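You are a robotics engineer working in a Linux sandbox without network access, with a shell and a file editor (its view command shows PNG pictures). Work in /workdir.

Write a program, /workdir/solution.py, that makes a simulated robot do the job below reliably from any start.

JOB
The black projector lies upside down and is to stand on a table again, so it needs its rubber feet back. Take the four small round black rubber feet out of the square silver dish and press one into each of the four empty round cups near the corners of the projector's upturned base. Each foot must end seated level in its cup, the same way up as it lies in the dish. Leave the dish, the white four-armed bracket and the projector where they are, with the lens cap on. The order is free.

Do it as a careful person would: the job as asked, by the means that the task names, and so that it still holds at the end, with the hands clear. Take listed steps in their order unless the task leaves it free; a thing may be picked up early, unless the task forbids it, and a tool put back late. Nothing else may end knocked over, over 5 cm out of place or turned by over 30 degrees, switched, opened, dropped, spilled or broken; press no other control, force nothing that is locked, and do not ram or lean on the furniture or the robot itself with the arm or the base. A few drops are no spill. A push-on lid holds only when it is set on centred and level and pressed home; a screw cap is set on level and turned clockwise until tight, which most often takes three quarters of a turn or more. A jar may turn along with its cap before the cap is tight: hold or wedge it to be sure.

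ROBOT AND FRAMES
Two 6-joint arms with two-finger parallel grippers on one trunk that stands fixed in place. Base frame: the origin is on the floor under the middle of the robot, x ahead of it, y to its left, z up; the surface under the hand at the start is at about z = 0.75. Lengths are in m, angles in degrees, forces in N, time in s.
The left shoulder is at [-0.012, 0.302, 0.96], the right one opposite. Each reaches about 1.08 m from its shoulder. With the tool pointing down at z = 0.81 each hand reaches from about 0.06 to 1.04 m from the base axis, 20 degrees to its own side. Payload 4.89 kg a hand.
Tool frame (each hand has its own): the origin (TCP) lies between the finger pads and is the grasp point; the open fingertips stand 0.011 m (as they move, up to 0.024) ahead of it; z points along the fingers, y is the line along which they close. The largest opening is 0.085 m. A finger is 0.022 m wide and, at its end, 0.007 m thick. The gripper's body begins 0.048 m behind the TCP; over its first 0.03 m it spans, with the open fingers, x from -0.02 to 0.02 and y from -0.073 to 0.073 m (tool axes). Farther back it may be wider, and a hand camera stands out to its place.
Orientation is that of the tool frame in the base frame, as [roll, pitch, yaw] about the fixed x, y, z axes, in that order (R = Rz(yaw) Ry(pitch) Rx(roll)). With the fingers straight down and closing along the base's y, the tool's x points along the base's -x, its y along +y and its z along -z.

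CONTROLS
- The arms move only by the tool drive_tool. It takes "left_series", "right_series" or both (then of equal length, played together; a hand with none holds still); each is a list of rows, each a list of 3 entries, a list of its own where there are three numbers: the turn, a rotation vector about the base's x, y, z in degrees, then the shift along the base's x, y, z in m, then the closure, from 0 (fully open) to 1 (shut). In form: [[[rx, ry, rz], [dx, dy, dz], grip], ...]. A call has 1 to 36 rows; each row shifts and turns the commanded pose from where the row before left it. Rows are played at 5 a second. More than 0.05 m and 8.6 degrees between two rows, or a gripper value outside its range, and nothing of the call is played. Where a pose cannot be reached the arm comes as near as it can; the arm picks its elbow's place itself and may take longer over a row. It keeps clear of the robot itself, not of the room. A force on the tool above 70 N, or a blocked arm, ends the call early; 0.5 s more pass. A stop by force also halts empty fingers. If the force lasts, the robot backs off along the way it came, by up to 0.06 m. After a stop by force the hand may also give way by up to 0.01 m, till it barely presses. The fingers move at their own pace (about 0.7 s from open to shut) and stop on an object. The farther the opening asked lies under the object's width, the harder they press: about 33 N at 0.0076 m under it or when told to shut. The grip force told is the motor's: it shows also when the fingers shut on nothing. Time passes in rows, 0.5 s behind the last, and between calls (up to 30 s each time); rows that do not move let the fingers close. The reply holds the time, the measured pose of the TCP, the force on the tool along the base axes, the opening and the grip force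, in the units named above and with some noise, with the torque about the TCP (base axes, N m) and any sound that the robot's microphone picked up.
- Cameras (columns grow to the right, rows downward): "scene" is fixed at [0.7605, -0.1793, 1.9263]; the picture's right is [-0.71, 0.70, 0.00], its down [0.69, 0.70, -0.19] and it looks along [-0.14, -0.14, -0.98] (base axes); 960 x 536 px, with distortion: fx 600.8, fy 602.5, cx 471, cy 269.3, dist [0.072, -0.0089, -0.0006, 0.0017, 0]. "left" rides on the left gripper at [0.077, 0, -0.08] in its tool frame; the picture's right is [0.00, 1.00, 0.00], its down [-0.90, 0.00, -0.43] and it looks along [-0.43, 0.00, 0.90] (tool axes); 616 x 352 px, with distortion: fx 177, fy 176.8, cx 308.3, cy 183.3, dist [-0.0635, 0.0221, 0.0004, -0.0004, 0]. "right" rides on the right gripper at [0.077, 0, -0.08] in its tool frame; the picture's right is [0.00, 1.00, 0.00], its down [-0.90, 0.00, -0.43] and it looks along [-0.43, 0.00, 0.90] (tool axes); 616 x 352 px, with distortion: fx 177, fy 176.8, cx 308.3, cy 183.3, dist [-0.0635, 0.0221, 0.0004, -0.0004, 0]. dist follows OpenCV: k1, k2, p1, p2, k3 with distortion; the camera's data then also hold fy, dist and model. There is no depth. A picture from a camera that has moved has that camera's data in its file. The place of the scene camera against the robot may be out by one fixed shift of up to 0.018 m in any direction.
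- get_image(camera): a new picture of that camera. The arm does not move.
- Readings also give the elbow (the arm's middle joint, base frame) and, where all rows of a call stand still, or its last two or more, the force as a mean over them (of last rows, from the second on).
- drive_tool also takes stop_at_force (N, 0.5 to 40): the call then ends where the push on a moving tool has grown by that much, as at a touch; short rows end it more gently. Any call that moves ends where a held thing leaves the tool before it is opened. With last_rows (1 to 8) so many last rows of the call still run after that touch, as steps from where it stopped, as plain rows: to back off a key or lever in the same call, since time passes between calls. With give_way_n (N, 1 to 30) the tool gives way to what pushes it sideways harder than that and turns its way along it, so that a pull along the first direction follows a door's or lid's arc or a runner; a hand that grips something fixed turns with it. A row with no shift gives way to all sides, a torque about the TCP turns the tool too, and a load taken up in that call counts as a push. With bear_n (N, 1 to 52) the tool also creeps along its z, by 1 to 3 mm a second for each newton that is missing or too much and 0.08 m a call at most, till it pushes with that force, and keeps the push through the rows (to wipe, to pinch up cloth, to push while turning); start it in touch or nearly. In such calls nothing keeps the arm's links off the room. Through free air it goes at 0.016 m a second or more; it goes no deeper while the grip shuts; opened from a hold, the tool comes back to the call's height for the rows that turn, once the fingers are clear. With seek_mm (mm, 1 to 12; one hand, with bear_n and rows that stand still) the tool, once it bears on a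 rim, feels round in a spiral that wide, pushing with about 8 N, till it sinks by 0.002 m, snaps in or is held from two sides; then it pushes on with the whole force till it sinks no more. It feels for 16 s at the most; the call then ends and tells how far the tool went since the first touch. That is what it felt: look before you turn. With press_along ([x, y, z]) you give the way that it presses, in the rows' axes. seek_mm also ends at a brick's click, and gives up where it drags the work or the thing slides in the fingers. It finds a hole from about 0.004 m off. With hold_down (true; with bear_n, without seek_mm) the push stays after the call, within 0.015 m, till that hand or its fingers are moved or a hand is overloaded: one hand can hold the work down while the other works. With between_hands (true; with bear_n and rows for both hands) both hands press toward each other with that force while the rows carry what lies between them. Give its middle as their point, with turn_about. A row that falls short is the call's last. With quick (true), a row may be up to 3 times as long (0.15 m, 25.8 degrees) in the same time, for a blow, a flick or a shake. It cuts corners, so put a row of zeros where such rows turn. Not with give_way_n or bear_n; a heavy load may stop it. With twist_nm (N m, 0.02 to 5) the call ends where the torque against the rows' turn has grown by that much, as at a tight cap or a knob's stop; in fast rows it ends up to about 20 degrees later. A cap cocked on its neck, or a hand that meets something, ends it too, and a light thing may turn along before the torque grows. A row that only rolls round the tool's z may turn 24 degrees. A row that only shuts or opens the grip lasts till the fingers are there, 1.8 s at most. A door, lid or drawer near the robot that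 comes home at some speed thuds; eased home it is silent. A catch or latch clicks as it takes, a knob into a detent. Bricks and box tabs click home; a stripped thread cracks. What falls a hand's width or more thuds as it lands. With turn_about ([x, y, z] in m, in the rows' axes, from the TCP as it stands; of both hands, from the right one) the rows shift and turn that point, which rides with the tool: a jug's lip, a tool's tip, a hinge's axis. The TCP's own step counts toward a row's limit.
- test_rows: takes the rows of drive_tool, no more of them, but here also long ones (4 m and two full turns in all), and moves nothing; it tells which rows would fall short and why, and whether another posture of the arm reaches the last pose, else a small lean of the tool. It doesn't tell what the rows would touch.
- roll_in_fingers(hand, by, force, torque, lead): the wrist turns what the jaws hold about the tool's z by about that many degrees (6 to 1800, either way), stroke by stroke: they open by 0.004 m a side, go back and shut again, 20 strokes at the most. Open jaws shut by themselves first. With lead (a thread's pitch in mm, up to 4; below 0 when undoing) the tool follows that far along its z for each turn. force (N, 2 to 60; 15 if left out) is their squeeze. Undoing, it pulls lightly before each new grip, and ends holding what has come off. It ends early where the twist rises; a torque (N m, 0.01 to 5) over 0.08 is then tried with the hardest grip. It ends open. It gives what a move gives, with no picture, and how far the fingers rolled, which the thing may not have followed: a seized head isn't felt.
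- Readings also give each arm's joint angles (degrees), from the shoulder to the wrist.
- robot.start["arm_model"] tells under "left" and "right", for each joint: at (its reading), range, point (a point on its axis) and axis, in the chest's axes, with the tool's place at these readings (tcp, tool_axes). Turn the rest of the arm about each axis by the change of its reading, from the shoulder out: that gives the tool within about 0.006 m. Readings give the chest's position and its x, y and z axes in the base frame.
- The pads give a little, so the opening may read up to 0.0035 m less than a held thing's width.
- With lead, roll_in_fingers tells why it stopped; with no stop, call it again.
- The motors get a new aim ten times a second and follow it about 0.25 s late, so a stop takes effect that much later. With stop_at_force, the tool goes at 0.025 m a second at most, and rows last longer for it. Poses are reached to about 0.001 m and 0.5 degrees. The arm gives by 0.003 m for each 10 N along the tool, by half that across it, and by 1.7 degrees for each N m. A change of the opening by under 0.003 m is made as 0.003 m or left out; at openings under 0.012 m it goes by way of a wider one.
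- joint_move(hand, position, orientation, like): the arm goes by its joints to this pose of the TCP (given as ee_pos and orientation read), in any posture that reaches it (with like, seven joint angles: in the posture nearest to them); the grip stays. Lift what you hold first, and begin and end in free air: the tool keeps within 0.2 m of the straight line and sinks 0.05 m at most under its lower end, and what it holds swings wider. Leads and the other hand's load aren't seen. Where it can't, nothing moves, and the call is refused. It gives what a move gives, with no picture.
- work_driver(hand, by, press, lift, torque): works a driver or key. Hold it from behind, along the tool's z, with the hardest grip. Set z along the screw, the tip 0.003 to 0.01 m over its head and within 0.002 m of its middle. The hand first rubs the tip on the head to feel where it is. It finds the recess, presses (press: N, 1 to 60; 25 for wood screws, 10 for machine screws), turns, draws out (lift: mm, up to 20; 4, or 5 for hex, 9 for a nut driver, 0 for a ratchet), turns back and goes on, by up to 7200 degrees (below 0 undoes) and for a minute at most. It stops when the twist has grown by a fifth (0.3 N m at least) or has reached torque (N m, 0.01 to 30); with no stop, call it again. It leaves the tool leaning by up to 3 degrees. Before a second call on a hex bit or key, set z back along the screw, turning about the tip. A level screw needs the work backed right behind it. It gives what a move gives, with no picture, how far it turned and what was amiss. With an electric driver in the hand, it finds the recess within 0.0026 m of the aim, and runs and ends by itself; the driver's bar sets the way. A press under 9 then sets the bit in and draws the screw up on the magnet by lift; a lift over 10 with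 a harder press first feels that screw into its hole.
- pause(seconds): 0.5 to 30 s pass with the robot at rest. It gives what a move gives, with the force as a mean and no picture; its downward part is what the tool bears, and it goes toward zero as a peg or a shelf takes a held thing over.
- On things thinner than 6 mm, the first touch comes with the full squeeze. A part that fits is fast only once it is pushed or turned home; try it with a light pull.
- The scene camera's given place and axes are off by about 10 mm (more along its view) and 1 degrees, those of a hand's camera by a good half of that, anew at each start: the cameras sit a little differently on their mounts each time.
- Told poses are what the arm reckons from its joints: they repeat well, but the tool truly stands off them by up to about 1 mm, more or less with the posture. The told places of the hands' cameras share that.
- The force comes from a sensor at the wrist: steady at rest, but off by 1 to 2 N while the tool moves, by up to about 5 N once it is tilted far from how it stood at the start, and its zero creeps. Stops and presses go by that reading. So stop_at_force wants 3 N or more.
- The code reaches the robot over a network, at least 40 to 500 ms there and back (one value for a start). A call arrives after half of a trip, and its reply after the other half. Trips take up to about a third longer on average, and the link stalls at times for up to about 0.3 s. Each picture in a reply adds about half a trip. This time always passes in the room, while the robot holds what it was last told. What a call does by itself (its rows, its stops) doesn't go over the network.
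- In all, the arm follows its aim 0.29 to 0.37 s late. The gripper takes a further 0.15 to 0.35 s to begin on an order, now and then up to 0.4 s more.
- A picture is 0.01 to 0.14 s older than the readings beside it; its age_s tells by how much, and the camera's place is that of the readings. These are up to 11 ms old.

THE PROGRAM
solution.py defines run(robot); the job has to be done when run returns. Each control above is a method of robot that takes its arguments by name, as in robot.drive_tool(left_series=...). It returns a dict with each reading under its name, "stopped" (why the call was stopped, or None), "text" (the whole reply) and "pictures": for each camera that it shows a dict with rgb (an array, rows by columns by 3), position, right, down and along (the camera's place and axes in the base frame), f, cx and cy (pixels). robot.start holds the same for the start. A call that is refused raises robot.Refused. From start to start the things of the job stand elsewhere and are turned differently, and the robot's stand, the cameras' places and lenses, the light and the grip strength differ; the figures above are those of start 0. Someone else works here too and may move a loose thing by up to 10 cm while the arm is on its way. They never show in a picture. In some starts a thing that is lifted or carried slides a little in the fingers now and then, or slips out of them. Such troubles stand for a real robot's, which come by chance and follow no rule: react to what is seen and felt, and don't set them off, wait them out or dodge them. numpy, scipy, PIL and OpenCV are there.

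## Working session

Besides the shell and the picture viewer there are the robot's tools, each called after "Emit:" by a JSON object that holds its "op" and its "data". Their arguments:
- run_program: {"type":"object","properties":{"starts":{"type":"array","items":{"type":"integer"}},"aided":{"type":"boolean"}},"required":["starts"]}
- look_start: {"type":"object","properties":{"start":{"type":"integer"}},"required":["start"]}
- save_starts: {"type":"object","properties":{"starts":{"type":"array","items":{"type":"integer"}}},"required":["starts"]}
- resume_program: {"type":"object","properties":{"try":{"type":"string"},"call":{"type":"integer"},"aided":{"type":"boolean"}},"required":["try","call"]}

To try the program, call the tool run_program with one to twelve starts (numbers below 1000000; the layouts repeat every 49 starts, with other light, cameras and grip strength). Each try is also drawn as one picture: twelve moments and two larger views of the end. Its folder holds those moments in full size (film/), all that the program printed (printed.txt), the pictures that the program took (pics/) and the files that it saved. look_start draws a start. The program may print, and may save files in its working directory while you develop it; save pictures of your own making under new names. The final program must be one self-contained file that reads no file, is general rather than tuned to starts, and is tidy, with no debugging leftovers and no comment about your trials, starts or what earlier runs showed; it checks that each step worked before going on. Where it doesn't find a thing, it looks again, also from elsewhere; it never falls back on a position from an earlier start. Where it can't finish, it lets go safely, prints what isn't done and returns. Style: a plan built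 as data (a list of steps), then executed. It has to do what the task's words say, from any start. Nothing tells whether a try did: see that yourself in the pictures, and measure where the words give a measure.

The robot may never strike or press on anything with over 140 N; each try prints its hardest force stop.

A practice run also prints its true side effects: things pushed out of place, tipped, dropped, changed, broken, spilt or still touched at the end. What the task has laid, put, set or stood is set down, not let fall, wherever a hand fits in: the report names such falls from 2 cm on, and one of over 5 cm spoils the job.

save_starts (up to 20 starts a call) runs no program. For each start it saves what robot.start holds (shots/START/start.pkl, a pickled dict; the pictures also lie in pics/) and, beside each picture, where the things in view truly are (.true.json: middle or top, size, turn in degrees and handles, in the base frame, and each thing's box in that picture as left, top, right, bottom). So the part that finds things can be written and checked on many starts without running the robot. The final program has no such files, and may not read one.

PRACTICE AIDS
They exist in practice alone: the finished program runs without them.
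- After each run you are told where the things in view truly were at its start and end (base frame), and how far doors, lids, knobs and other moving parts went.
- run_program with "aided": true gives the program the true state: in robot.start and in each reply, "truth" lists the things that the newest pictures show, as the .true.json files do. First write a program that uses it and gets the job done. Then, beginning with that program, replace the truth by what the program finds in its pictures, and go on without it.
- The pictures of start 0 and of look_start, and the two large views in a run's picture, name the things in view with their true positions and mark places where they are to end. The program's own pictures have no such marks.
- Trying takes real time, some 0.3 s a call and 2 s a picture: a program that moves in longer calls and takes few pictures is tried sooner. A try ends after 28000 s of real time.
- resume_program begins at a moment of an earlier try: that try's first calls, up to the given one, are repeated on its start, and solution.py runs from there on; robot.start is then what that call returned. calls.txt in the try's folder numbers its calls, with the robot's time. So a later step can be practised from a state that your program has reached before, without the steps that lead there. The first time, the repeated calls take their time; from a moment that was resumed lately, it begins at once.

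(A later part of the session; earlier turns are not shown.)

```bash
cd /workdir; sed -n 1,400p dev/p3_job.py
```

```text
# ---------------------------------------------------------------- the job

LEANS = (LEAN, LEAN + 8)
OTHER_TILTS = (58.0, 20.0, 5.0)
TURNING_TILTS = (69.0, -8.0)
CUP_SWINGS = (12, 20, 30, 45, 60, 80, 100, 120)
FOOT_SWINGS = (12, *range(20, 290, 10))
IMPOSSIBLE = 10.0  # the cost of a pose that leaves the hand no room
PRESS_FORCE = 45.0
NO_FOOT, PROUD = -0.0012, 0.0007  # heights felt in a cup, counted from a seated foot's
PINCH_HEIGHT, FIRM_WIDTH = 0.0006, 0.0098
PINCH_AHEAD = ((5, 40, 69), (-0.0017, 0.0003, 0.0009))  # tilts, and how far past a foot's middle the fingertips go
OVER_TABLE, OVER_BASE, OVER_CUPS, OVERHEAD = 0.768, 0.8665, 0.877, 1.03
CARRY_PACE, CLIMB_PACE = 0.018, 0.035
SURELY_SEEN, CLEARLY_SEEN, BARELY_SEEN = 0.72, 0.58, 0.45
DARK_IN_DISH = 0.15  # how much surer a dark find is on the bright floor of the dish
CLOSE = 0.01  # how far round a spot a close look goes
TRIES, TRIES_AT_A_SPOT = 12, 6
PATIENCE, VAIN_SEARCH = 8, 4  # how many false finds end all searching, and as how many a search with no find counts
# Views of the dish: turn, tilt, and the fingertips' place ahead, aside and above its middle.
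CALIBRATION_VIEWS = ((0, 40, (-0.07, 0, 0.08)), (0, 40, (-0.06, 0, 0.025)), (0, 40, (-0.09, 0.03, 0.03)),
                     (30, 40, (-0.055, -0.03, 0.025)), (30, 15, (-0.045, 0, 0.025)),
                     (70, 15, (-0.045, 0, 0.03)), (0, 15, (-0.045, 0, 0.025)))
CUP_VIEWS = ((-0.045, 0, 0.012), (-0.03, 0.015, 0.012), (-0.027, -0.01, 0.012))
FOOT_VIEW = (-0.025, 0, 0.014)
DISH_VIEWS = ((-0.07, 0, 0.035), (-0.06, 0.05, 0.035), (-0.06, -0.05, 0.035))
# Spots over which the projector's top is viewed, from its middle: away from the arm's base, and aside.
SURVEY = ((0.09, 0.0), (-0.06, 0.08), (-0.06, -0.08))

# Spots on which to turn a foot over, from the middle of the dish.
BENCHES = ((0, 0), (0.015, 0.1), (0.015, -0.1), (0.015, 0.14), (0.015, -0.14), (0.015, 0.18), (0.015, -0.18))
# Flat spots of the base beside a cup, counted inward from it.
LEDGES = ((0.012, 0.032), (0.012, 0.058), (0.04, 0.04))
# Where to feel for the mouth of a cup: ahead and aside of where it was seen, in mm.
PROBES = ((0, 0), (-1.2, 0), (1.2, 0), (-0.6, 1), (0.6, -1), (-0.6, -1), (0.6, 1),
          (-2.4, 0), (2.4, 0), (-1.8, 1), (1.8, -1), (-1.8, -1), (1.8, 1), (0, 2), (0, -2))

# A cup as measured: its centre, the hand's heading and tilt there, a felt spot of the base beside it,
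# whether it is empty, and where its foot has been set down.
Target = collections.namedtuple("Target", "centre heading tilt ledge empty foot", defaults=(True, None))
# A loose foot: how clearly it was seen, its centre, its axis if it seems to stand on edge, and whether its top is dark.
Foot = collections.namedtuple("Foot", "score centre axis upright")
Step = collections.namedtuple("Step", "action cup")


class Job:
    """What is known of the room, and the steps of the work."""

    def __init__(self, robot):
        self.robot = robot
        self.arms = [Arm(robot, "right"), Arm(robot, "left")]
        self.dish = self.projector = self.target = self.table_front = self.first_scene = None
        self.shares = {}  # the arm for each cup
        self.surveys = {}  # for each arm, poses with views of the projector while no foot lay on it
        self.mishaps = []  # where the fingers were when a step failed
        self.duds = []  # where a try at a foot came to nothing, and its heading
        self.seated, self.astray, self.patience = set(), False, PATIENCE

    # Finding the dish and the projector

    def scene(self):
        for arm in self.arms:
            arm.park()
        return View(self.robot.get_image(camera="scene")["pictures"]["scene"])

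    def look_over(self, xy, back, height):
        arm, middle = self.arm, at_height(xy, height)
        headings = [arm.heading_at(middle, swing) for swing in CUP_SWINGS]
        poses = [(middle - back * about_z(heading)[:, 0], heading, LEAN) for heading in headings]
        arm.travel(*min(poses, key=lambda pose: max(0.5, arm.strain(*pose))))
        return arm.look()

    def guesses(self, see, known):
        """Rough places of a thing: where it was, then by the scene camera, then by hand from high up."""
        if known is not None:
            yield known
        for xy in (None, None, (0.6, -0.25), (0.6, 0.1), (0.85, -0.25), (0.8, 0.1)):
            if xy is None:
                place = see(self.scene(), (0.65, 0.0), 0.47)
            else:
                xy = (xy[0], self.arm.sign * xy[1])
                place = see(self.look_over(xy, 0.12, 1.05), xy, 0.25)
            if place is not None:
                yield place

    def find(self, name, see, known):
        for guess in self.guesses(see, known):
            for back, height in ((0.11, 0.94), (0.2, 1.04)):
                view = self.look_over(guess.xy, back, height)
                place = see(view, guess.xy, 0.16)
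                if place is not None:
                    return place, view
        raise Trouble(f"the {name} is not in sight")

    def find_projector(self):
        self.projector, _ = self.find("projector", see_projector, self.projector)
        dbg('projector', tproj(self.projector))  #dbg

    def find_dish(self):
        self.dish, view = self.find("dish", see_dish, self.dish)
        projector = see_projector(view, self.projector.xy, 0.16)
        dbg('dish', tdish(self.dish), tproj(projector))  #dbg
        if projector is not None and apart(projector.xy, self.projector.xy) > 0.025:
            known = self.projector
            self.find_projector()
            if apart(known.xy, self.projector.xy) > 0.008:
                raise Trouble("the projector has been moved")

    def relief(self, points):
        """The height of what stands at these points."""
        in_dish = np.abs(self.dish.local(points)).max(-1)
        return np.select([beside(self.projector, points) == 0, in_dish < DISH_HALF + 0.002, points[..., 0] > self.table_front],
                         [projector_height(self.projector.local(points)),
                          np.interp(in_dish, DISH_WALL, (DISH_FLOOR, DISH_RIM)), TABLE], 0.0)

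    # Choosing arm and heading

    def ledges(self, cup):
        return [self.projector.point(CUPS[cup] - np.sign(CUPS[cup]) * inward, BASE) for inward in LEDGES]

    def way_to_cup(self, arm, cup):
        """Cost, heading and tilt of the easiest way for an arm to work at a cup."""
        centre = self.projector.point(CUPS[cup], CUP_RIM)
        ways = []
        for swing, tilt in itertools.product(CUP_SWINGS, LEANS):
            heading = arm.heading_at(centre, swing)
            points = [centre + about_z(heading) @ offset for offset in ([0.004, 0, -0.03], [0.004, 0, 0.03], [-0.05, 0, 0.03])]
            strain = max(arm.strain(point, heading, tilt) for point in points + self.ledges(cup)[:1])
            ways.append((strain + swing / 600 + abs(tilt - LEAN) / 60, heading, tilt))
        return min(ways)

    def way_to_foot(self, arm, point, *tilts):
        """Cost and heading of the easiest way to work at a point of a surface, clear of what is round it."""
        ways = []
        for swing in FOOT_SWINGS:
            heading = arm.heading_at(point, swing)
            poses = [(point + about_z(heading) @ offset, heading, tilt)
                     for offset in ((0, 0, 0), FOOT_VIEW) for tilt in tilts]
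            room = min(arm.clearance(*pose, self.projector) for pose in poses) if point[2] < HOUSING - 0.03 else 1.0
            underside = point + UNDERSIDE @ attitude(heading, tilts[0]).T
            snag = np.maximum(self.relief(underside) - underside[:, 2] - 0.0003, 0)
            failed = sum(apart(point, dud) < 0.006 and abs(heading - way) < 15 for dud, way in self.duds)
            strain = max(arm.strain(*pose) for pose in poses + [(at_height(point, CLEAR_HEIGHT), heading, LEAN)])
            ways.append((strain + abs(swing - 20) / 1000 + 0.4 * failed + max(0.0, 0.03 - room) / 0.025
                         + (snag.max() + 3 * snag.mean()) / 0.005 + IMPOSSIBLE * (room < 0.004 or strain > 1.3), heading))
        return min(ways)

    def way_to_stray(self, foot, tilt):
        """Heading and tilt at which to get at a stray foot; that tilt is liked best."""
        floor = foot - FOOT_HEIGHT / 2 * UP
        ways = [self.way_to_foot(self.arm, floor, lean) + (lean,) for lean in (tilt, *OTHER_TILTS)]
        cost, heading, tilt = min(ways, key=lambda way: way[0] + 0.3 * (way[2] != tilt))
        dbg('  way', round(cost, 2), round(self.arm.swing_at(foot, heading)), round(heading), tilt)  #dbg
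        if cost > IMPOSSIBLE:
            self.duds += [(foot, heading)] * TRIES_AT_A_SPOT
            raise Trouble("the stray foot is out of reach")
        return heading, tilt

    def bench(self):
        """The best spot on which to turn a foot over, and the heading for that."""
        spots = [at_height(xy, self.relief(xy)) for xy in self.dish.xy + BENCHES]
        ways = [self.way_to_foot(self.arm, spot, *TURNING_TILTS) + (spot,) for spot in spots if TABLE <= spot[2] < DISH_RIM]
        cost, heading, spot = min(ways, key=lambda way: way[0] + apart(way[2], self.dish.xy))
        dbg('  bench', round(cost, 2), mm(spot[:2] - self.dish.xy), round(self.arm.swing_at(spot, heading)))  #dbg
        if cost > IMPOSSIBLE:
            raise Trouble("there is no room to turn a foot over")
        return spot, heading

    def share_out(self):
        """Settles which arm does which of the open cups."""
        cups, costs = [cup for cup in CUPS if cup not in self.seated], {}
        for arm, cup in itertools.product(self.arms, cups):
            at_cup, _, tilt = self.way_to_cup(arm, cup)
            costs[arm, cup] = max(at_cup, self.way_to_foot(arm, self.dish.point((0, 0), DISH_FLOOR), tilt)[0])

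        def total(choice):
            each = [costs[pair] for pair in zip(choice, cups)]
            return sum(cost + 10 * (cost > 1.1) for cost in each) + sum(
                0.4 if not arm.calibrated else 0.0 for arm in set(choice))
        self.shares = dict(zip(cups, min(itertools.product(self.arms, repeat=len(cups)), key=total)))
        dbg('share', *['%s %.2f cup %d/%d;' % (a.side[0], costs[a, c], a.swing_at(self.projector.point(CUPS[c], 0), self.way_to_cup(a, c)[1]) + .5, self.way_to_cup(a, c)[2]) for c, a in self.shares.items()])  #dbg

    def use(self, arm):
        for other in self.arms:
            if other is not arm:
                other.park()
        self.arm = arm

    def is_near_and_clear(self, point, heading, tilt):
        """Whether the hand can go straight to a pose, without a wide swing and clear of dish and projector."""
        arm = self.arm
        return abs(arm.swing_at(point, heading) - arm.swing_at(arm.point, arm.heading)) < 100 and all(
            pose[0][2] > DISH_RIM + 0.003 and arm.clearance(*pose, self.projector) > 0.01 and arm.strain(*pose) < 1.2
            for pose in arm.path(arm.pose, (point, heading, tilt), 0.015))

    def approach(self, *pose):
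        if pose[0][2] < HOUSING - 0.02 and self.arm.clearance(*pose, self.projector) < 0.002:
            raise Trouble("there is no room for the hand beside the projector")
        (self.arm.move if self.is_near_and_clear(*pose) else self.arm.travel)(*pose)

    def stand(self, spot, heading, tilt, offset):
        """The pose at an offset from a spot, or as much higher as the projector calls for."""
        point = spot + about_z(heading) @ offset
        while point[2] < CLEAR_HEIGHT and self.arm.clearance(point, heading, tilt, self.projector) < 0.012:
            point[2] += 0.01
        return self.arm.eased(point, heading, tilt)

    def look_from_near(self, *where):
        self.approach(*self.stand(*where))
        return self.arm.look()

    def calibrate(self, arm):
        """Finds how a hand camera really sits, from views of the feet in the dish."""
        self.use(arm)
        self.find_projector()
        self.find_dish()
        middle = self.dish.point((0, 0), DISH_FLOOR)
        sightings, feet, mount = [], None, np.zeros(6)
        swing = arm.swing_at(middle, self.way_to_foot(arm, middle, LEAN)[1])

        def misses(unknown):
            spots = unknown[6:].reshape(-1, 3)
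            return np.concatenate([v.mounted(unknown[:6]).project(spots[k]) - pixel for v, k, pixel in sightings] + [
                unknown[:3] * 30, unknown[3:6] * 15, (spots[:, 2] - DISH_FLOOR - FOOT_HEIGHT / 2) * 150])
        for turn, tilt, offset in CALIBRATION_VIEWS:
            heading = min((arm.heading_at(middle, swing + either) for either in (turn, -turn)),
                          key=lambda way: max(0.7, arm.strain(middle + about_z(way) @ offset, way, tilt)))
            view = self.look_from_near(middle, heading, tilt, offset).mounted(mount)
            dish = see_dish(view, self.dish.xy, 0.04)
            seen = [] if dish is None else see_feet(view, dish)
            dbg('  cal', len(seen), round(arm.point[2], 3))  #dbg
            if not seen:
                continue
            if feet is None:
                feet = np.array(seen)
            shifts = [s - f for s in seen for f in feet if apart(s, f) < 0.016]
            for centre in seen:
                gaps = np.linalg.norm(feet + (np.median(shifts, 0) if shifts else 0) - centre, axis=1)
                if gaps.min() < 0.005:
                    sightings.append((view, gaps.argmin(), view.project(centre)))
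            fit = least_squares(misses, np.append(mount, feet), x_scale=0.001, loss="soft_l1", f_scale=0.4)
            mount, feet = fit.x[:6], fit.x[6:].reshape(-1, 3)
        if len({id(view) for view, _, _ in sightings}) < 5:
            raise Trouble("too few views of the feet to check the camera")
        dbg('calibrated', arm.side, len(sightings), round(fit.fun[:2 * len(sightings)].std(), 2), mm(mount[:3]), np.degrees(mount[3:]).round(2), [tfoot(f) for f in feet])  #dbg
        if fit.fun[:2 * len(sightings)].std() > 0.5:
            raise Trouble("the views of the feet disagree")
        rubber = np.median([view.mounted(mount).brightness(feet[k]) for view, k, _ in sightings])
        arm.mount, arm.pale, arm.calibrated = mount, np.sqrt(235 * rubber), True

    # Finding feet

    def foot_in_dish(self, tilt):
        """The centre of the handiest foot that lies dark side up in the dish, or None."""
        arm = self.arm
        middle = self.dish.point((0, 0), DISH_FLOOR)
        heading = self.way_to_foot(arm, middle, tilt)[1]
        for offset in DISH_VIEWS:
            view = self.look_from_near(middle, heading, tilt, offset)
            dish = see_dish(view, self.dish.xy, 0.04)
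            if dish is None:
                self.dish = None
                raise Trouble("the dish is not where it was")
            self.dish = dish
            feet = [foot for foot in see_feet(view, dish) if view.brightness(foot) < arm.pale]
            if feet:
                foot = min(feet, key=lambda f: self.way_to_foot(arm, at_height(f, DISH_FLOOR), tilt)[0]
                           + 20 * min(apart(f, dish.xy), 0.02))
                spot = at_height(foot, DISH_FLOOR)
                view = self.look_from_near(spot, self.way_to_foot(arm, spot, tilt)[1], tilt, FOOT_VIEW)
                foot, radius, share = fit_circle(view, foot, FOOT_RADIUS, DARK, span=0.003)
                dbg('foot', len(feet), tfoot(foot), mm(radius), round(share, 2))  #dbg
                if share > 0.8 and abs(radius / FOOT_RADIUS - 1) < 0.15:
                    return foot
        return None

    def inspect(self, xy, half, heading=None):
        """Looks at a spot from two sides. Gives the loose feet within half of it, the clearest first."""
        arm = self.arm
        spot = at_height(xy, floor_under(self.relief(xy)))
        if heading is None:
            heading = self.way_to_foot(arm, spot + 0.03 * UP, LEAN)[1]
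        offsets = [(-0.03 - half, aside, 0.03) for aside in (-0.025, 0.025)]
        if max(arm.strain(*self.stand(spot, heading, LEAN, offset)) for offset in offsets) > 1.2:
            return []
        try:
            views = [self.look_from_near(spot, heading, LEAN, offset) for offset in offsets]
        except Trouble:
            self.recover()
            return []
        floors = {TABLE, DISH_FLOOR} if half > CLOSE or spot[2] < DISH_RIM else {spot[2]}
        feet = []
        for found in (see_flat_feet(views, spot, half, self.relief, self.projector),
                      see_feet_on_edge(views, spot, half, self.relief, floors)):
            for score, centre, axis in sorted(found, key=lambda foot: -foot[0]):
                is_dark = max(view.brightness(centre + 0.002 * UP) for view in views) < arm.pale
                is_new = all(apart(centre, other.centre) > 0.01 for other in feet)
                is_near = half > CLOSE or apart(centre, spot) < CLOSE
                is_sticker = outside(self.projector.local(centre), WHITE_PATCHES) == 0 and not is_dark
                is_dud = sum(apart(centre, dud) < 0.004 for dud, _ in self.duds) >= TRIES_AT_A_SPOT
                if is_dark and self.relief(centre) == DISH_FLOOR:
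                    score += DARK_IN_DISH
                if is_new and is_near and score > BARELY_SEEN and not (is_sticker or is_dud):
                    feet.append(Foot(score, centre, axis, is_dark))
        dbg('  inspect', spot, half, [('F' if f.axis is None else 'E', float(round(f.score, 2)), int(f.upright), tfoot(f.centre)) for f in feet[:3]], tfoot(spot))  #dbg
        return feet

    def is_free_ground(self, spot):
        """Whether a spot is on the projector or by the lane between it and the dish, where nothing else stands."""
        lane = np.linspace(self.dish.xy, self.projector.xy, 20)
        lane = [self.dish.xy, *lane[beside(self.projector, lane) > 0]]
        return self.relief(spot) > 0 and (beside(self.projector, spot) < 0.005 or to_nearest(spot[:2], lane) < 0.14)

    def survey(self):
        """Takes views of the projector's top, against which a stray foot will show."""
        arm, axes = self.arm, about_z(self.arm.bearing(self.projector.xy))[:2, :2]
        self.surveys[arm] = []
        for offset in SURVEY:
            view = self.look_over(self.projector.xy + axes @ offset, 0.13, CLEAR_HEIGHT)
            self.surveys[arm].append((arm.pose, view))

    def changed_spots(self, pairs, half, cell, least):
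        """The few places where something small has most plainly come to lie between the two views of some pairs."""
        spots = []
        for strength, spot in see_changes(pairs, self.projector.point((0, 0), BASE), half, cell, self.relief):
            is_cup = to_nearest(self.projector.local(spot), CUPS.values()) < 0.011
            if strength > least and self.is_free_ground(spot) and apart(spot, self.dish.xy) > 0.06 and not is_cup:
                spots.append(spot)
                if len(spots) < 5: dbg('  change', round(strength, 1), mm(self.projector.local(spot)).round(), tfoot(spot))  #dbg
        return spots[:4]

    def leads(self):
        """Spots to search for a stray foot, the likeliest first: how far round each, and how clear a find must be."""
        arm, pairs = self.arm, []
        yield from ((point, 0.06, SURELY_SEEN) for point in self.mishaps[-1:])
        arm.rise()
        arm.move(grip=SHUT)
        for pose, before in self.surveys.get(arm, ()):
            arm.travel(*pose)
            pairs.append((before, arm.look()))
        for point in self.changed_spots(pairs, 0.25, 0.001, 2.8) if pairs else ():
            yield point, CLOSE, BARELY_SEEN
        for index, point in reversed(list(enumerate(self.mishaps[:-1]))):
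            if all(apart(point, later) > 0.025 for later in self.mishaps[index + 1:]):
                yield point, 0.06, CLEARLY_SEEN
        yield self.dish.xy, 0.06, CLEARLY_SEEN
        pair = self.first_scene, self.scene()
        seen = see_projector(pair[1], (0.65, 0.0), 0.47) or self.projector
        for view in pair:
            view.mounted(np.zeros(6)).position[:2] += self.projector.xy - seen.xy
        for point in self.changed_spots([pair], 0.45, 0.0015, 1.0):
            yield point, 0.03, CLEARLY_SEEN
        for local in itertools.product((-0.1, 0.0, 0.1), (-0.07, 0.06)):
            yield self.projector.point(local, BASE), 0.07, CLEARLY_SEEN
        grid = [self.dish.xy + step for step in itertools.product(np.arange(0, 0.35, 0.1), np.arange(-0.3, 0.35, 0.1))]
        for point in sorted(grid, key=lambda point: apart(point, self.projector.xy)):
            if self.relief(point) == TABLE:
                yield point, 0.06, CLEARLY_SEEN

    def search(self):
        """Finds a foot that has strayed. A doubtful find counts only when there is no clear one anywhere."""
        examined, feet = [], []
        for spot, half, enough in self.leads() if self.patience > 0 else ():
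            for foot in self.inspect(spot, half)[:2] if self.is_free_ground(spot) else ():
                if half > CLOSE:
                    if any(apart(foot.centre, other) < 0.005 for other in examined):
                        continue
                    examined.append(foot.centre)
                    foot = next(iter(self.inspect(foot.centre, CLOSE)), foot if foot.score > SURELY_SEEN else None)
                if foot is not None:
                    if foot.score > enough:
                        return foot
                    feet.append(foot)
        if not feet:
            self.patience -= VAIN_SEARCH
            raise Trouble("no loose foot is in sight")
        return max(feet, key=lambda foot: foot.score)

    # Handling feet

    def pinch(self, foot, heading, tilt, height=None, least_width=0.0, peels=2):
        """Takes a foot by its sides, at a height or else just over the floor as it is felt.

        A grip that reads narrow has only the foot's edge. Then it lets go again and gives False.
        """
        arm, axes = self.arm, about_z(heading)
        aim = foot + axes[:, 0] * np.interp(tilt, *PINCH_AHEAD)
        self.duds.append((foot, heading))
        arm.move(grip=OPEN, rest=0)
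        self.approach(aim + 0.014 * UP, heading, tilt)
        before = arm.look() if apart(foot, self.dish.xy) < 0.07 else None
        if height is None:
            arm.move(aim + 0.005 * UP)
            height = arm.touch(0.014)[2] + PINCH_HEIGHT
            if height > foot[2] + 0.0003:
                raise Trouble("the fingers met something beside the foot")
        arm.settle(at_height(aim, height))
```

```bash
cd /workdir; sed -n 400,800p dev/p3_job.py
```

```text
        arm.settle(at_height(aim, height))
        arm.move(grip=PINCH, rest=2)
        dbg('grip floor', mm(height - foot[2]), 'up', mm(arm.measured()[2] - height), arm.reading('width'), arm.reading('gripper_force'))  #dbg
        if not arm.holds_foot():
            raise Trouble("the fingers missed the foot")
        if arm.reading("width") < least_width:
            arm.release()
            return False
        self.duds.pop()
        arm.load = axes.T @ (foot - arm.measured())
        low = arm.point
        arm.move(aim + 0.014 * UP, pace=0.007)
        if before is not None and has_moved(self.dish, before, arm.look()):
            self.peel(low)
            if not peels:
                raise Trouble("the foot sticks to the dish")
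            dbg('PEELED')  #dbg
            return self.pinch(foot, heading, tilt, height, least_width, peels - 1)
        dbg('held', mm(arm.load), 'true', theld(arm, True))  #dbg
        return True

    def peel(self, low):
        """Sets the dish back, rocks the held foot till its sticky side comes away, and leaves it there."""
        arm, tilt = self.arm, self.arm.tilt
        arm.move(low, pace=0.005, yields=True)
        for lean in (min(tilt + 22, TURNING_TILTS[0]), tilt - 28, tilt):
            if arm.clearance(low, arm.heading, lean, self.projector) > 0.002 and arm.strain(low, arm.heading, lean) < 1.3:
                arm.move(tilt=lean, pace=0.013, yields=True)
        arm.release()

    def hazard(self, start, end):
        """How bad a stretch is for a foot that may fall: flat, open ground is best."""
        points = np.linspace(start, end, 40)
        by_wall = beside(self.projector, points) < 0.03
        by_edge = points[:, 0] < self.table_front + 0.035
        return apart(start, end) * np.mean(np.where(self.relief(points) == BASE, 0.15, 0.2 + by_wall + by_edge))

    def low_stretch(self, start, toward, swing):
        """How far the hand can go from start toward a point at the height of start."""
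        arm, reached = self.arm, start
        for point in np.linspace(start, at_height(toward, start[2]), 40):
            pose = point, arm.heading_at(point, swing), arm.tilt
            if arm.clearance(*pose, self.projector) < 0.018 or arm.strain(*pose) > 0.8:
                break
            reached = point
        return reached

    def bring(self, end, heading):
        """Carries a foot to a point, as low over the table and the projector as they allow."""
        arm = self.arm
        arm.rise(OVER_TABLE, pace=CARRY_PACE)
        if end[2] > HOUSING or not self.is_near_and_clear(end, heading, arm.tilt):
            first, last = arm.swing_at(arm.point, arm.heading), arm.swing_at(end, heading)
            ways = [self.projector.point(local, OVER_CUPS)
                    for local in itertools.product(np.linspace(-0.085, 0.085, 7), np.linspace(-0.025, 0.07, 5))]
            via = min(ways, key=lambda point: self.hazard(arm.point, point) + self.hazard(point, end))
            low, climb, descent = at_height(via, OVER_BASE), self.low_stretch(arm.point, via, first), self.low_stretch(end, via, last)
            legs = [(first, [climb]), (first, [at_height(climb, OVER_CUPS + 0.003), via, low]), (last, [low])]
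            if end[2] < HOUSING:
                legs.append((last, [via, at_height(descent, OVER_CUPS + 0.003), descent]))
            for swing, points in legs:
                poses = [(point, arm.heading_at(point, swing), arm.tilt) for point in points]
                poses = [pose for pose in poses if arm.strain(*pose) < 1.2]
                is_wide_turn = abs(arm.swing_at(arm.point, arm.heading) - swing) > 25
                if poses and (is_wide_turn or np.linalg.norm(poses[-1][0] - arm.point) > 0.001):
                    arm.follow(poses, CLIMB_PACE if abs(points[-1][2] - arm.point[2]) > 0.05 else CARRY_PACE, rest=0)
                dbg_drop(self, points, climb, via)  #dbg
        arm.move(end, heading, pace=CARRY_PACE, rest=0)

    def let_go(self):
        """Sets the held foot on what is below it. Gives the point at which the fingers opened."""
        point = self.arm.touch(0.022)
        self.arm.release()
        return point

    def put_down(self, spot):
        """Sets the held foot down in the dish or on the table."""
        arm, above = self.arm, at_height(spot, OVER_TABLE)
        heading = arm.heading_at(spot, arm.swing_at(arm.point, arm.heading))
        if arm.clearance(spot, heading, arm.tilt, self.projector) < 0.015 or arm.strain(spot, heading, arm.tilt) > 1:
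            cost, heading = self.way_to_foot(arm, spot, arm.tilt)
            if cost > IMPOSSIBLE:
                raise Trouble("there is no room to set the foot down")
        self.bring(above, heading)
        self.mishaps.append(self.let_go())
        self.astray = False

    def way_to_tip(self, floor, axis):
        """The way to push a foot that stands on its edge: toward open ground, and there along its axis."""
        def cost(way):
            round_it = floor + 0.012 * way + np.multiply.outer((0.005, 0.01, 0.015), ways)
            return np.mean(np.abs(self.relief(round_it) - floor[2]) > 0.002) - 0.06 * abs(way @ axis) - 0.005 * way[0]
        ways = np.vstack([EDGE_AXES, -EDGE_AXES])
        return min(ways, key=cost)

    def lies_flat(self, foot):
        """Touches a foot from above. One that stands on its edge is tipped over, or rolled away from a wall."""
        arm, floor = self.arm, foot.centre - FOOT_HEIGHT / 2 * UP
        heading, tilt = self.way_to_stray(foot.centre, LEAN)
        self.duds.append((foot.centre, heading))
        arm.move(grip=SHUT, rest=0)
        self.approach(floor + 0.018 * UP, heading, tilt)
        height = arm.touch(0.026)[2] - floor[2]
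        dbg('  lies', mm(height), tilt, theld(arm, True), foot.axis)  #dbg
        is_flat, is_on_edge = (abs(height - size) < 0.0025 for size in (FOOT_HEIGHT, 2 * FOOT_RADIUS))
        if is_flat:
            self.duds.pop()
        elif not is_on_edge:
            self.duds += self.duds[-1:] * (TRIES_AT_A_SPOT // 2 - 1 if foot.score > CLEARLY_SEEN else TRIES_AT_A_SPOT)
            self.patience -= 1
        else:
            way = self.way_to_tip(floor, about_z(heading)[:, 0] if foot.axis is None else foot.axis)
            dbg('  tip', way)  #dbg
            arm.move(arm.point + 0.009 * way - 0.001 * UP, pace=0.003, yields=True)
        arm.shift(up=0.014, pace=0.007, rest=0)
        return is_flat

    def turn_over(self, foot, bench, heading):
        """Turns a foot onto its edge and, unless it falls flat by itself, on from there."""
        arm, ahead = self.arm, about_z(heading)[:, 0]
        for _ in range(2):
            self.pinch(foot, heading, TURNING_TILTS[0])
            arm.move(at_height(bench, OVER_TABLE + 0.002) - 0.004 * ahead, tilt=TURNING_TILTS[1], pace=0.03)
            foot = at_height(self.let_go(), foot[2]) + 0.003 * ahead
            self.mishaps.append(foot)
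            dbg('  turned', theld(arm, True))  #dbg
            if any(seen.axis is None and seen.score > CLEARLY_SEEN for seen in self.inspect(foot, 0.02, heading)):
                return

    def take_stray(self, tilt):
        """Takes up a stray foot if it is fit to be carried as it lies. Else it is brought a step nearer to that."""
        foot = self.search()
        self.mishaps.append(foot.centre)
        if (foot.axis is not None or foot.score < SURELY_SEEN) and not self.lies_flat(foot):
            return False
        bench, heading = (self.dish.point((0, 0), DISH_FLOOR), None) if foot.upright else self.bench()
        if foot.axis is None and not foot.upright and apart(foot.centre, bench) < 0.012:
            self.turn_over(foot.centre, bench, heading)
            return False
        self.pinch(foot.centre, *self.way_to_stray(foot.centre, tilt))
        if foot.axis is None and foot.upright and self.arm.tilt == tilt:
            return True
        self.put_down(bench)
        return False

    def sight_cup(self, guess):
        """The cup's centre from its brass insert or, where its floor glares, from that. Else None."""
        view = self.arm.look()
        for radius in (BRASS_RADIUS, CUP_RADIUS):
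            centre, size, share = fit_circle(view, guess, radius, BRASS, span=0.0025)
            dbg('  cup', tcup(centre), 'vs guess', mm(centre - guess)[:2], mm(size), round(share, 2))  #dbg
            right_size = min(abs(size - BRASS_RADIUS), abs(size - CUP_RADIUS)) < 0.0005
            if share > 0.8 and right_size and apart(centre, guess) < 0.005:
                return centre
        return None

    def locate_cup(self, guess, heading):
        """The centre of an empty cup from three views of it, or None."""
        sights = []
        for offset in CUP_VIEWS:
            self.arm.move(guess + about_z(heading) @ offset)
            sights.append(self.sight_cup(guess))
        sights = [centre for centre in sights if centre is not None]
        return np.median(sights, 0) if sights else None

    def feel_ledge(self, cup):
        """A free spot of the base beside a cup, at the height at which the arm feels it."""
        arm = self.arm
        for spot in self.ledges(cup):
            arm.rise(OVER_CUPS)
            arm.move(at_height(spot, OVER_CUPS), rest=0)
            arm.move(spot + 0.008 * UP)
            ledge = arm.touch(0.013)
            if abs(ledge[2] - BASE) < 0.0022:
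                return ledge
        raise Trouble("the projector's base is not at its height")

    def as_felt(self, height):
        """A height at the cup as the arm reckons it."""
        return height + self.target.ledge[2] - BASE

    def feel_foot(self, ahead):
        """Touches what stands in the cup. Gives how much higher it is than a seated foot."""
        arm, target = self.arm, self.target
        arm.rise(PROJECTOR_TOP + 0.006)
        arm.settle(at_height(target.centre, PROJECTOR_TOP + 0.006) + ahead * about_z(target.heading)[:, 0], 0.0006)
        return arm.touch(0.013)[2] - self.as_felt(PROJECTOR_TOP)

    def press_home(self, ahead):
        """Presses on the foot and feels across its near and far part. Gives where it still stands proud, or None."""
        if self.feel_foot(ahead) < NO_FOOT:
            raise Trouble("no foot is in the cup")
        self.arm.bear_down(PRESS_FORCE)
        heights = {part: self.feel_foot(part) for part in (-0.0025, 0.0025)}
        dbg('  heights', mm(list(heights.values())), tall(self.arm) and tseat(self.target.centre))  #dbg
        return max(heights, key=heights.get) if max(heights.values()) > PROUD else None

    # The steps

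    def prepare(self, _):
        """Finds the things and shares the cups out among the arms."""
        view = self.first_scene = self.scene()
        self.projector = next(self.guesses(see_projector, see_projector(view, (0.65, 0.0), 0.47)), None)
        self.dish = next(self.guesses(see_dish, see_dish(view, (0.65, 0.0), 0.47)), None)
        if self.projector is None or self.dish is None:
            raise Trouble("the dish or the projector is not in sight")
        self.table_front = self.dish.xy[0] - DISH_HALF - 0.02
        self.share_out()
        for arm in self.arms[::-1]:
            if arm in self.shares.values() and not arm.calibrated:
                self.calibrate(arm)

    def measure(self, cup):
        """Finds the cup, feels the height of the base beside it, and makes sure that it is empty."""
        self.use(self.shares[cup])
        arm = self.arm
        if not arm.calibrated:
            self.calibrate(arm)
        arm.move(grip=SHUT)
        self.find_projector()
        guess = self.projector.point(CUPS[cup], CUP_FLOOR)
        cost, heading, tilt = self.way_to_cup(arm, cup)
        if cost > 1.3:
            self.share_out()
            if self.shares[cup] is not arm:
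                raise Trouble("the cup is out of this arm's reach")
        if not self.mishaps or arm not in self.surveys:
            self.survey()
        arm.travel(at_height(guess, CLEAR_HEIGHT) - 0.04 * about_z(heading)[:, 0], heading, tilt)
        centre = self.locate_cup(guess, heading)
        is_felt = self.target is not None and apart(self.target.centre, guess) < 0.003
        ledge = self.target.ledge if is_felt else self.feel_ledge(cup)
        self.target = Target(guess if centre is None else centre, heading, tilt, ledge)
        if centre is None and self.feel_foot(0.0) > NO_FOOT:
            self.target = self.target._replace(empty=False)
        dbg('  level', mm(self.target.ledge[2] - BASE), 'local', mm(self.projector.local(self.target.centre) - CUPS[cup]))  #dbg

    def fetch(self, _):
        """Takes up a foot: one that has strayed, or else one from the dish."""
        arm, tilt = self.arm, self.target.tilt
        if not self.target.empty:
            return
        arm.rise(grip=OPEN)
        self.find_dish()
        dbg_fetch(self)  #dbg
        for _ in range(7):
            foot = None if self.astray and self.patience > 0 else self.foot_in_dish(tilt)
            if foot is not None:
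                self.pinch(foot, self.way_to_foot(arm, at_height(foot, DISH_FLOOR), tilt)[1], tilt)
            if foot is not None or self.take_stray(tilt):
                self.astray = False
                return
        raise Trouble("no foot could be got dark side up")

    def carry(self, _):
        """Sets the foot down on the base beside its cup."""
        target = self.target
        if target.empty:
            dbg_carry(self)  #dbg
            self.bring(at_height(target.ledge, OVER_BASE), target.heading)
            self.target = target._replace(foot=self.let_go())

    def aim(self, _):
        """Looks at the cup again, in case it has shifted."""
        target = self.target
        if target.empty:
            self.arm.rise(OVER_CUPS)
            centre = self.locate_cup(target.centre, target.heading)
            if centre is not None:
                self.target = target._replace(centre=centre)

    def regrip(self, _):
        """Takes the foot again, higher up, so that it can reach into the cup."""
        arm, target, foot = self.arm, self.target, self.target.foot
        if not target.empty:
            return
        for height, least_width in ((0.0012, FIRM_WIDTH), (0.001, FIRM_WIDTH), (0.0008, 0.0)):
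            arm.move(at_height(foot, BASE + 0.0146) - 0.036 * about_z(target.heading)[:, 0])
            view = arm.look()
            points, scores, _ = foot_likeness(view, at_height(foot, BASE + FOOT_HEIGHT), 0.005, 0.00025)
            seen = points[np.unravel_index(scores.argmax(), scores.shape)]
            dbg('  ledge', round(scores.max(), 2), tfoot(seen), 'guess', tfoot(foot), 'bright', round(view.brightness(seen)), round(arm.pale))  #dbg
            if view.brightness(seen) > arm.pale:
                raise Trouble("the foot has turned over")
            foot = at_height(seen if scores.max() > 0.4 else foot, BASE + FOOT_HEIGHT / 2)
            if self.pinch(foot, target.heading, target.tilt, target.ledge[2] + height, least_width):
                return

    def insert(self, _):
        """Feels for the mouth of the cup with the foot, and lets it go only once it has sunk in."""
        arm, target = self.arm, self.target
        if not target.empty:
            return
        axes, rim = about_z(target.heading), self.as_felt(CUP_RIM)
        aim = at_height(target.centre, rim + 0.005) - axes[:, 0] * (arm.load[0] + 0.0003)
        aim = aim + dbg_miss(self)  #dbg
        arm.move(aim + 0.003 * UP, pace=0.015, rest=0)
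        for ahead, aside in PROBES:
            arm.settle(aim + axes @ [ahead / 1000, aside / 1000, 0], (0.0005, 0.0005, 0.001))
            height = arm.touch(0.009)[2]
            dbg('  try', ahead, aside, 'over rim', mm(height - rim), theld(arm, True))  #dbg
            if dbg_forced(): height = 0  #dbg
            if height < rim + 0.0006:
                arm.release(AJAR)
                return
            arm.shift(up=0.004, rest=0)
        raise Trouble("the foot does not go into the cup")

    def press(self, cup):
        """Presses the foot home and checks that it is there, dark side up and level."""
        arm, target = self.arm, self.target
        top = at_height(target.centre, PROJECTOR_TOP)
        arm.rise(OVER_CUPS)
        arm.move(top + about_z(target.heading) @ (-0.027, 0, 0.008))
        upright = arm.look().brightness(top) < arm.pale
        dbg('  released', tseat(top), upright)  #dbg
        arm.move(top + 0.008 * UP, grip=SHUT)
        proud = 0.0
        for _ in range(2 if upright else 0):
            proud = self.press_home(proud)
            arm.rise(OVER_CUPS)
            if proud is None:
                self.seated.add(cup)
                return
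        self.pinch(top, target.heading, target.tilt, self.as_felt(CUP_RIM) + 0.0005)
        raise Trouble("the foot did not sit right in its cup")

    def recover(self):
        """Gets the hand clear after a failed step. A foot that it still holds goes back into the dish."""
        arm, self.astray = self.arm, True
        for _ in range(3):
            self.mishaps.append(arm.point)
            try:
                if arm.way_back is not None:
                    arm.move(*arm.way_back)
                if arm.load is not None:
                    self.find_projector()
                    self.find_dish()
                    self.put_down(self.dish.point((0, 0), DISH_FLOOR))
                if arm.grip == PINCH:
                    arm.move(grip=OPEN, rest=2)
                arm.rise()
                return
            except Trouble as trouble:
                print(f"While getting clear: {trouble}.")

    def finish(self):
        """Sets down what a hand may still hold and lifts both hands well clear."""
        for arm in self.arms:
            try:
                if arm.load is not None:
                    arm.touch(arm.point[2] - TABLE + 0.003)
                    arm.move(grip=OPEN, rest=2)
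                if arm is self.arm and self.seated:
                    arm.rise(OVERHEAD - 0.05)
                    self.look_over(self.projector.xy, 0.17, OVERHEAD)
                else:
                    arm.park()
            except Trouble as trouble:
                print(f"While taking the hands away: {trouble}.")


def steps_for(cup):
    return [Step(action, cup) for action in (Job.measure, Job.fetch, Job.carry, Job.aim, Job.regrip, Job.insert, Job.press)]


def execute(job, plan):
    """Works through the steps. When one fails, its cup is begun again: at once, and every third time after the others."""
    whole, plan, failures = plan, list(plan), collections.Counter()
    while plan:
        step = plan.pop(0)
        dbg('==', step.action.__name__, step.cup, job.arm.reply['clock'])  #dbg
        try:
            step.action(job, step.cup)
        except (Trouble, ValueError) as trouble:
            print(f"{step.action.__name__} ({step.cup or 'all cups'}): {trouble}.")
            dbg('TROUBLE', step.action.__name__, trouble, 'at', job.arm.measured(), tall(job.arm))  #dbg
            job.recover()
            failures[step.cup] += 1
            has_hope = failures[step.cup] < (TRIES if job.patience > 0 else 3)
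            again = [other for other in whole if other.cup == step.cup and has_hope]
            plan = [other for other in plan if other.cup != step.cup]
            plan = again + plan if failures[step.cup] % 3 else plan + again


def run(robot):
    job = Job(robot)
    execute(job, [Step(Job.prepare, None)])
    order = sorted(job.shares, key=lambda cup: job.shares[cup] is not job.arm)
    execute(job, [step for cup in order for step in steps_for(cup)])
    job.finish()
    dbg('END', tall(job.arm))  #dbg
    missing = [cup for cup in CUPS if cup not in job.seated]
    print(f"Not done: no foot is seated in these cups: {', '.join(missing)}." if missing else "All four feet are seated.")
```

```bash
cd /workdir; sed -n 148,176p dev/p1_see.py; cat dev/logs.py; cat /tmp/t23.py; cat dev/build.sh; cat dev/hook.py
```

```text
    def brightness(self, centre):
        """Of the middle of a foot."""
        spots = centre + np.array(list(itertools.product((-0.0015, 0, 0.0015), (-0.0015, 0, 0.0015), [0])))
        return float(np.median(self.sample([spots]).mean(2)))

    def from_above(self, centre, half, cell):
        """A map of the level plane through centre: the points of its cells and their colours."""
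        steps = np.arange(-round(half / cell), round(half / cell) + 1) * cell
        points = np.stack(np.meshgrid(steps, steps, [0.0], indexing="ij"), -1)[:, :, 0] + centre
        return points, self.sample(points)


def lightness(colours):
    return np.log(np.clip(colours, 0, 255) + 20)


def disc(diameter):
    size = int(diameter) // 2 * 2 + 1
    return cv2.getStructuringElement(cv2.MORPH_ELLIPSE, (size, size))


def peaks(values, reach, least):
    """Where a map is at its highest within reach, and over a least value."""
    return (values == cv2.dilate(values, disc(2 * reach))) & (values > least)


def fit_circle(view, centre, radius, weights, span=0.002, fixed=False):
    """Fits the edge of a level disc. Gives its centre, its radius and the share of edge found."""
import sys,pickle; sys.path[:0]=['/tmp','/workdir/dev']
from sol import *; from view import grid,gam,crop
def load(run): return pickle.load(open(f'/workdir/runs/{run}/log.pkl','rb'))
def pics(run): return [e for k,e in load(run) if k=='pic']
def V(e): return View(e["pic"],None if e["cam"]=="scene" else e["mount"])
def top(v,c,heading=0,half=.012,cell=.0001,g=.6):
    s=np.arange(-half,half,cell); X=np.stack(np.meshgrid(-s,-s,[0.],indexing='ij'),-1)[:,:,0]@about_z(heading).T+c
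    return np.ascontiguousarray(gam(np.clip(v.sample(X),0,255),g)[:,:,::-1])
def label(im,t): cv2.putText(im,str(t),(3,14),0,.45,(0,255,255),1); return im
import sys; sys.path[:0]=['/workdir/dev']
from logs import *
P=pics('038_start80'); print([e['cam'][0] for e in P[:12]], open('runs/038_start80/dbg.txt').read()[:500])
pl=Place((0.716,0.2),-16); ims=[]
for e in [e for e in P if e['cam']!='scene'][:3]:
    v=V(e); sp,ar=white_spots(v,pl.xy,.3,.001); L=pl.local(sp); m=np.abs(L).max(1)<.15
    print(e['cam'],mm(L[m]).round().tolist(),(ar[m]*1e4).round(1), looks_like_base(v,pl,np.ones(4,bool)))
    ims.append(top(v,pl.point((0,0),BASE),pl.yaw+90,half=.16,cell=.001,g=1))
cv2.imwrite('/tmp/a.png',np.hstack(ims))
#!/bin/bash
# build.sh dev | final
cd /workdir/dev
if [ "$1" = final ]; then cat p1_see.py p2_arm.py p3_job.py | grep -v '#dbg$' > ../solution.py
else cat p1_see.py p2_arm.py p3_job.py keys.py tests.py hook.py > ../solution.py; fi
cat p1_see.py p2_arm.py p3_job.py keys.py tests.py hook.py > /tmp/sol.py
python3 -m py_compile ../solution.py && wc -l ../solution.py


# ---- development only
import pickle, sys
np.set_printoptions(precision=4, suppress=True, linewidth=200)
LOG, TRUE = [], {'now': [], 'all': {}}
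def dbg(*a): LOG.append(('say', ' '.join(map(str, a))))
def mm(v): return (np.asarray(v) * 1000).round(1)
def _named(n): return [t for t in TRUE['now'] if n in t['name']]
def _near(n, p, key='centre'):
    T = _named(n)
    return min(T, key=lambda t: np.linalg.norm(np.array(t[key]) - p)) if T else None
def tdish(d):
    t = TRUE['all'].get('screw dish')
    return None if not t or d is None else (mm(d.xy - t['centre'][:2]).tolist(), d.yaw)
def tproj(d):
    t = TRUE['all'].get('projector')
    return d and (t and (mm(d.xy - t['centre'][:2]).tolist(), round((d.yaw - t['yaw'] + 180) % 360 - 180, 1)) or 'found')
def tfoot(p):
    t = _near('rubber foot', p); return t and mm(p - t['centre']).tolist()
def tcup(p):
    t = _near('foot cup', p, 'top'); return t and mm(p - t['top'])[:2].tolist()
def theld(arm, fresh=False):
    if fresh and TRUE['all']: arm.look()
    t = _near('rubber foot', arm.measured())
    return t and (mm(about_z(arm.heading).T @ (t['centre'] - arm.measured())).tolist(), t['tilt'])
def tseat(p):
    t, c = _near('rubber foot', p), _near('foot cup', p, 'top')
    return t and c and (mm(np.array(t['centre']) - c['top']).tolist(), t['tilt'])
def tall(arm=None):
    if arm and TRUE['all']: arm.look()
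    return [(t['centre'], t['tilt']) for t in _named('rubber foot')]
EV = {'n': 0}
def _event():
    t = TRUE['all'].get('projector')
    if not t: return None
    EV.setdefault('plan', TESTS.get(min(KEYS, key=lambda k: apart(KEYS[k], t['centre']) + abs((KEYS[k][2] - t['yaw'] + 180) % 360 - 180) / 1000), {}))
    return EV['plan'].get(EV['n'])
def _done(): dbg('TEST', EV['plan'].pop(EV['n']))
def dbg_fetch(job):
    EV['n'] = len(job.seated) + 1
    if _event() == 'flip':
        _done(); job.turn_over(job.foot_in_dish(LEAN))
def dbg_carry(job):
    """('put', local x, y [, 'edge']) sets the held foot on the projector and raises; x,y in mm, or relative to the cup with 'cup'."""
    e, arm = _event(), job.arm
    if not isinstance(e, dict): return
    _done(); P = job.projector
    loc = np.array(e['at']) / 1000.0
    if e.get('cup'): c = P.local(job.target.centre); loc = c - np.sign(c) * loc
    spot = P.point(loc, 0); spot[2] = job.relief(spot)
    for _ in range(e.get('turn', 0) // 2):
        bench, heading = job.bench(); job.put_down(bench); f = job.inspect(bench, 0.02, heading)[0]; job.turn_over(f.centre, bench, heading)
        f = job.inspect(job.mishaps[-1], 0.02, heading)[0]; job.pinch(f.centre, *job.way_to_stray(f.centre, LEAN))
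    if e.get('turn') == 1:
        bench, heading = job.bench(); job.put_down(bench); f = job.inspect(bench, 0.02, heading)[0]; job.pinch(f.centre, heading, TURNING_TILTS[0])
        arm.move(arm.point + 0.004 * UP, tilt=LEAN, pace=0.02)
    tilt = -8 if e.get('turn') == 1 else arm.tilt
    cost, heading = job.way_to_foot(arm, spot, tilt)
    job.bring(P.point((0, 0.02), OVER_BASE + 0.003), arm.heading_at(P.xy, arm.swing_at(spot, heading))); arm.rise(OVER_CUPS + 0.003)
    arm.move(at_height(spot, OVER_CUPS + 0.003), heading, tilt, pace=0.02); arm.move(spot + 0.012 * UP, pace=0.01); job.let_go(); arm.rise()
    arm.shift(ahead=-0.02, aside=0.015)
    dbg('PUT', round(cost, 2), [(mm(P.local(c)).round(), c[2], t) for c, t in tall(arm) if c[2] > 0.8 and c[2] != 0.868])
    raise Trouble('test')
def dbg_miss(job):
    if isinstance(_event(), tuple):
        d = about_z(job.arm.heading) @ [_event()[0] / 1000, _event()[1] / 1000, 0]; _done(); return d
    return 0
def dbg_drop(job, points, climb, via):
    e, arm = _event(), job.arm
    if not isinstance(e, str) or points[0] is not climb or arm.point[2] > 0.8: return
    top = at_height(climb, OVER_CUPS); h = lambda p: arm.heading_at(p, arm.swing_at(arm.point, arm.heading))
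    if e in ('high', 'edge', 'via'): arm.move(top)
    if e == 'mid': arm.move(at_height(climb, 0.82))
    if e == 'edge':
        for p in np.linspace(top, via, 60):
            if beside(job.projector, p) == 0: break
        arm.move(p, h(p))
    if e == 'via': arm.move(via, h(via))
    _done()
    job.robot.drive_tool(**{arm.side + '_series': [[[0, 0, 0], [0, 0, 0], g] for g in (OPEN, OPEN, OPEN, PINCH, PINCH)]})
    arm.move()
class TimeUp(Exception): pass
class Spy:
    def __init__(s, r): s._r = r; s.last = r.start; s._note(r.start)
    def __getattr__(s, k): return getattr(s._r, k)
    def _note(s, L):
        if 'truth' in L:
            TRUE['now'] = L['truth']; TRUE['all'].update({t['name']: t for t in L['truth']})
    def drive_tool(s, **k):
        s.last = s._r.drive_tool(**k)
        if s.last['clock'] > LIMIT: raise TimeUp
        heard = [x for x in s.last if 'sound' in x or 'heard' in x or 'microphone' in x]
        if heard: dbg('SOUND', [(x, s.last[x]) for x in heard], s.last['clock'])
        return s.last
    def get_image(s, camera):
        L = s._r.get_image(camera=camera); s._note(L)
        f = sys._getframe(1); names = []
        while f and len(names) < 4: names.append(f.f_code.co_name); f = f.f_back
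        arm = sys._getframe(1).f_locals.get('self')
        if 'theld' not in names and 'tall' not in names:
            LOG.append(('pic', dict(where=names, cam=camera, pic=L['pictures'][camera], truth=L.get('truth'), mount=getattr(arm, 'mount', np.zeros(6)),
                                    point=arm.measured() if hasattr(arm, 'measured') else None, heading=getattr(arm, 'heading', None), tilt=getattr(arm, 'tilt', None), grip=getattr(arm, 'grip', None), clock=s.last.get('clock'))))
        return L
_run = run
def run(robot):
    try: _run(Spy(robot))
    except TimeUp: pass
    except Exception: import traceback; dbg('CRASH', traceback.format_exc()); sys.stdout.write('CRASH')
    finally:
        pickle.dump(LOG, open('log.pkl', 'wb')); open('dbg.txt', 'w').write('\n'.join(e for k, e in LOG if k == 'say') + '\n')
def dbg_forced(): return any(k == 'say' and e.startswith('TEST (') and e.endswith('1)') and e.count(',') == 2 for k, e in LOG[-3:])
```

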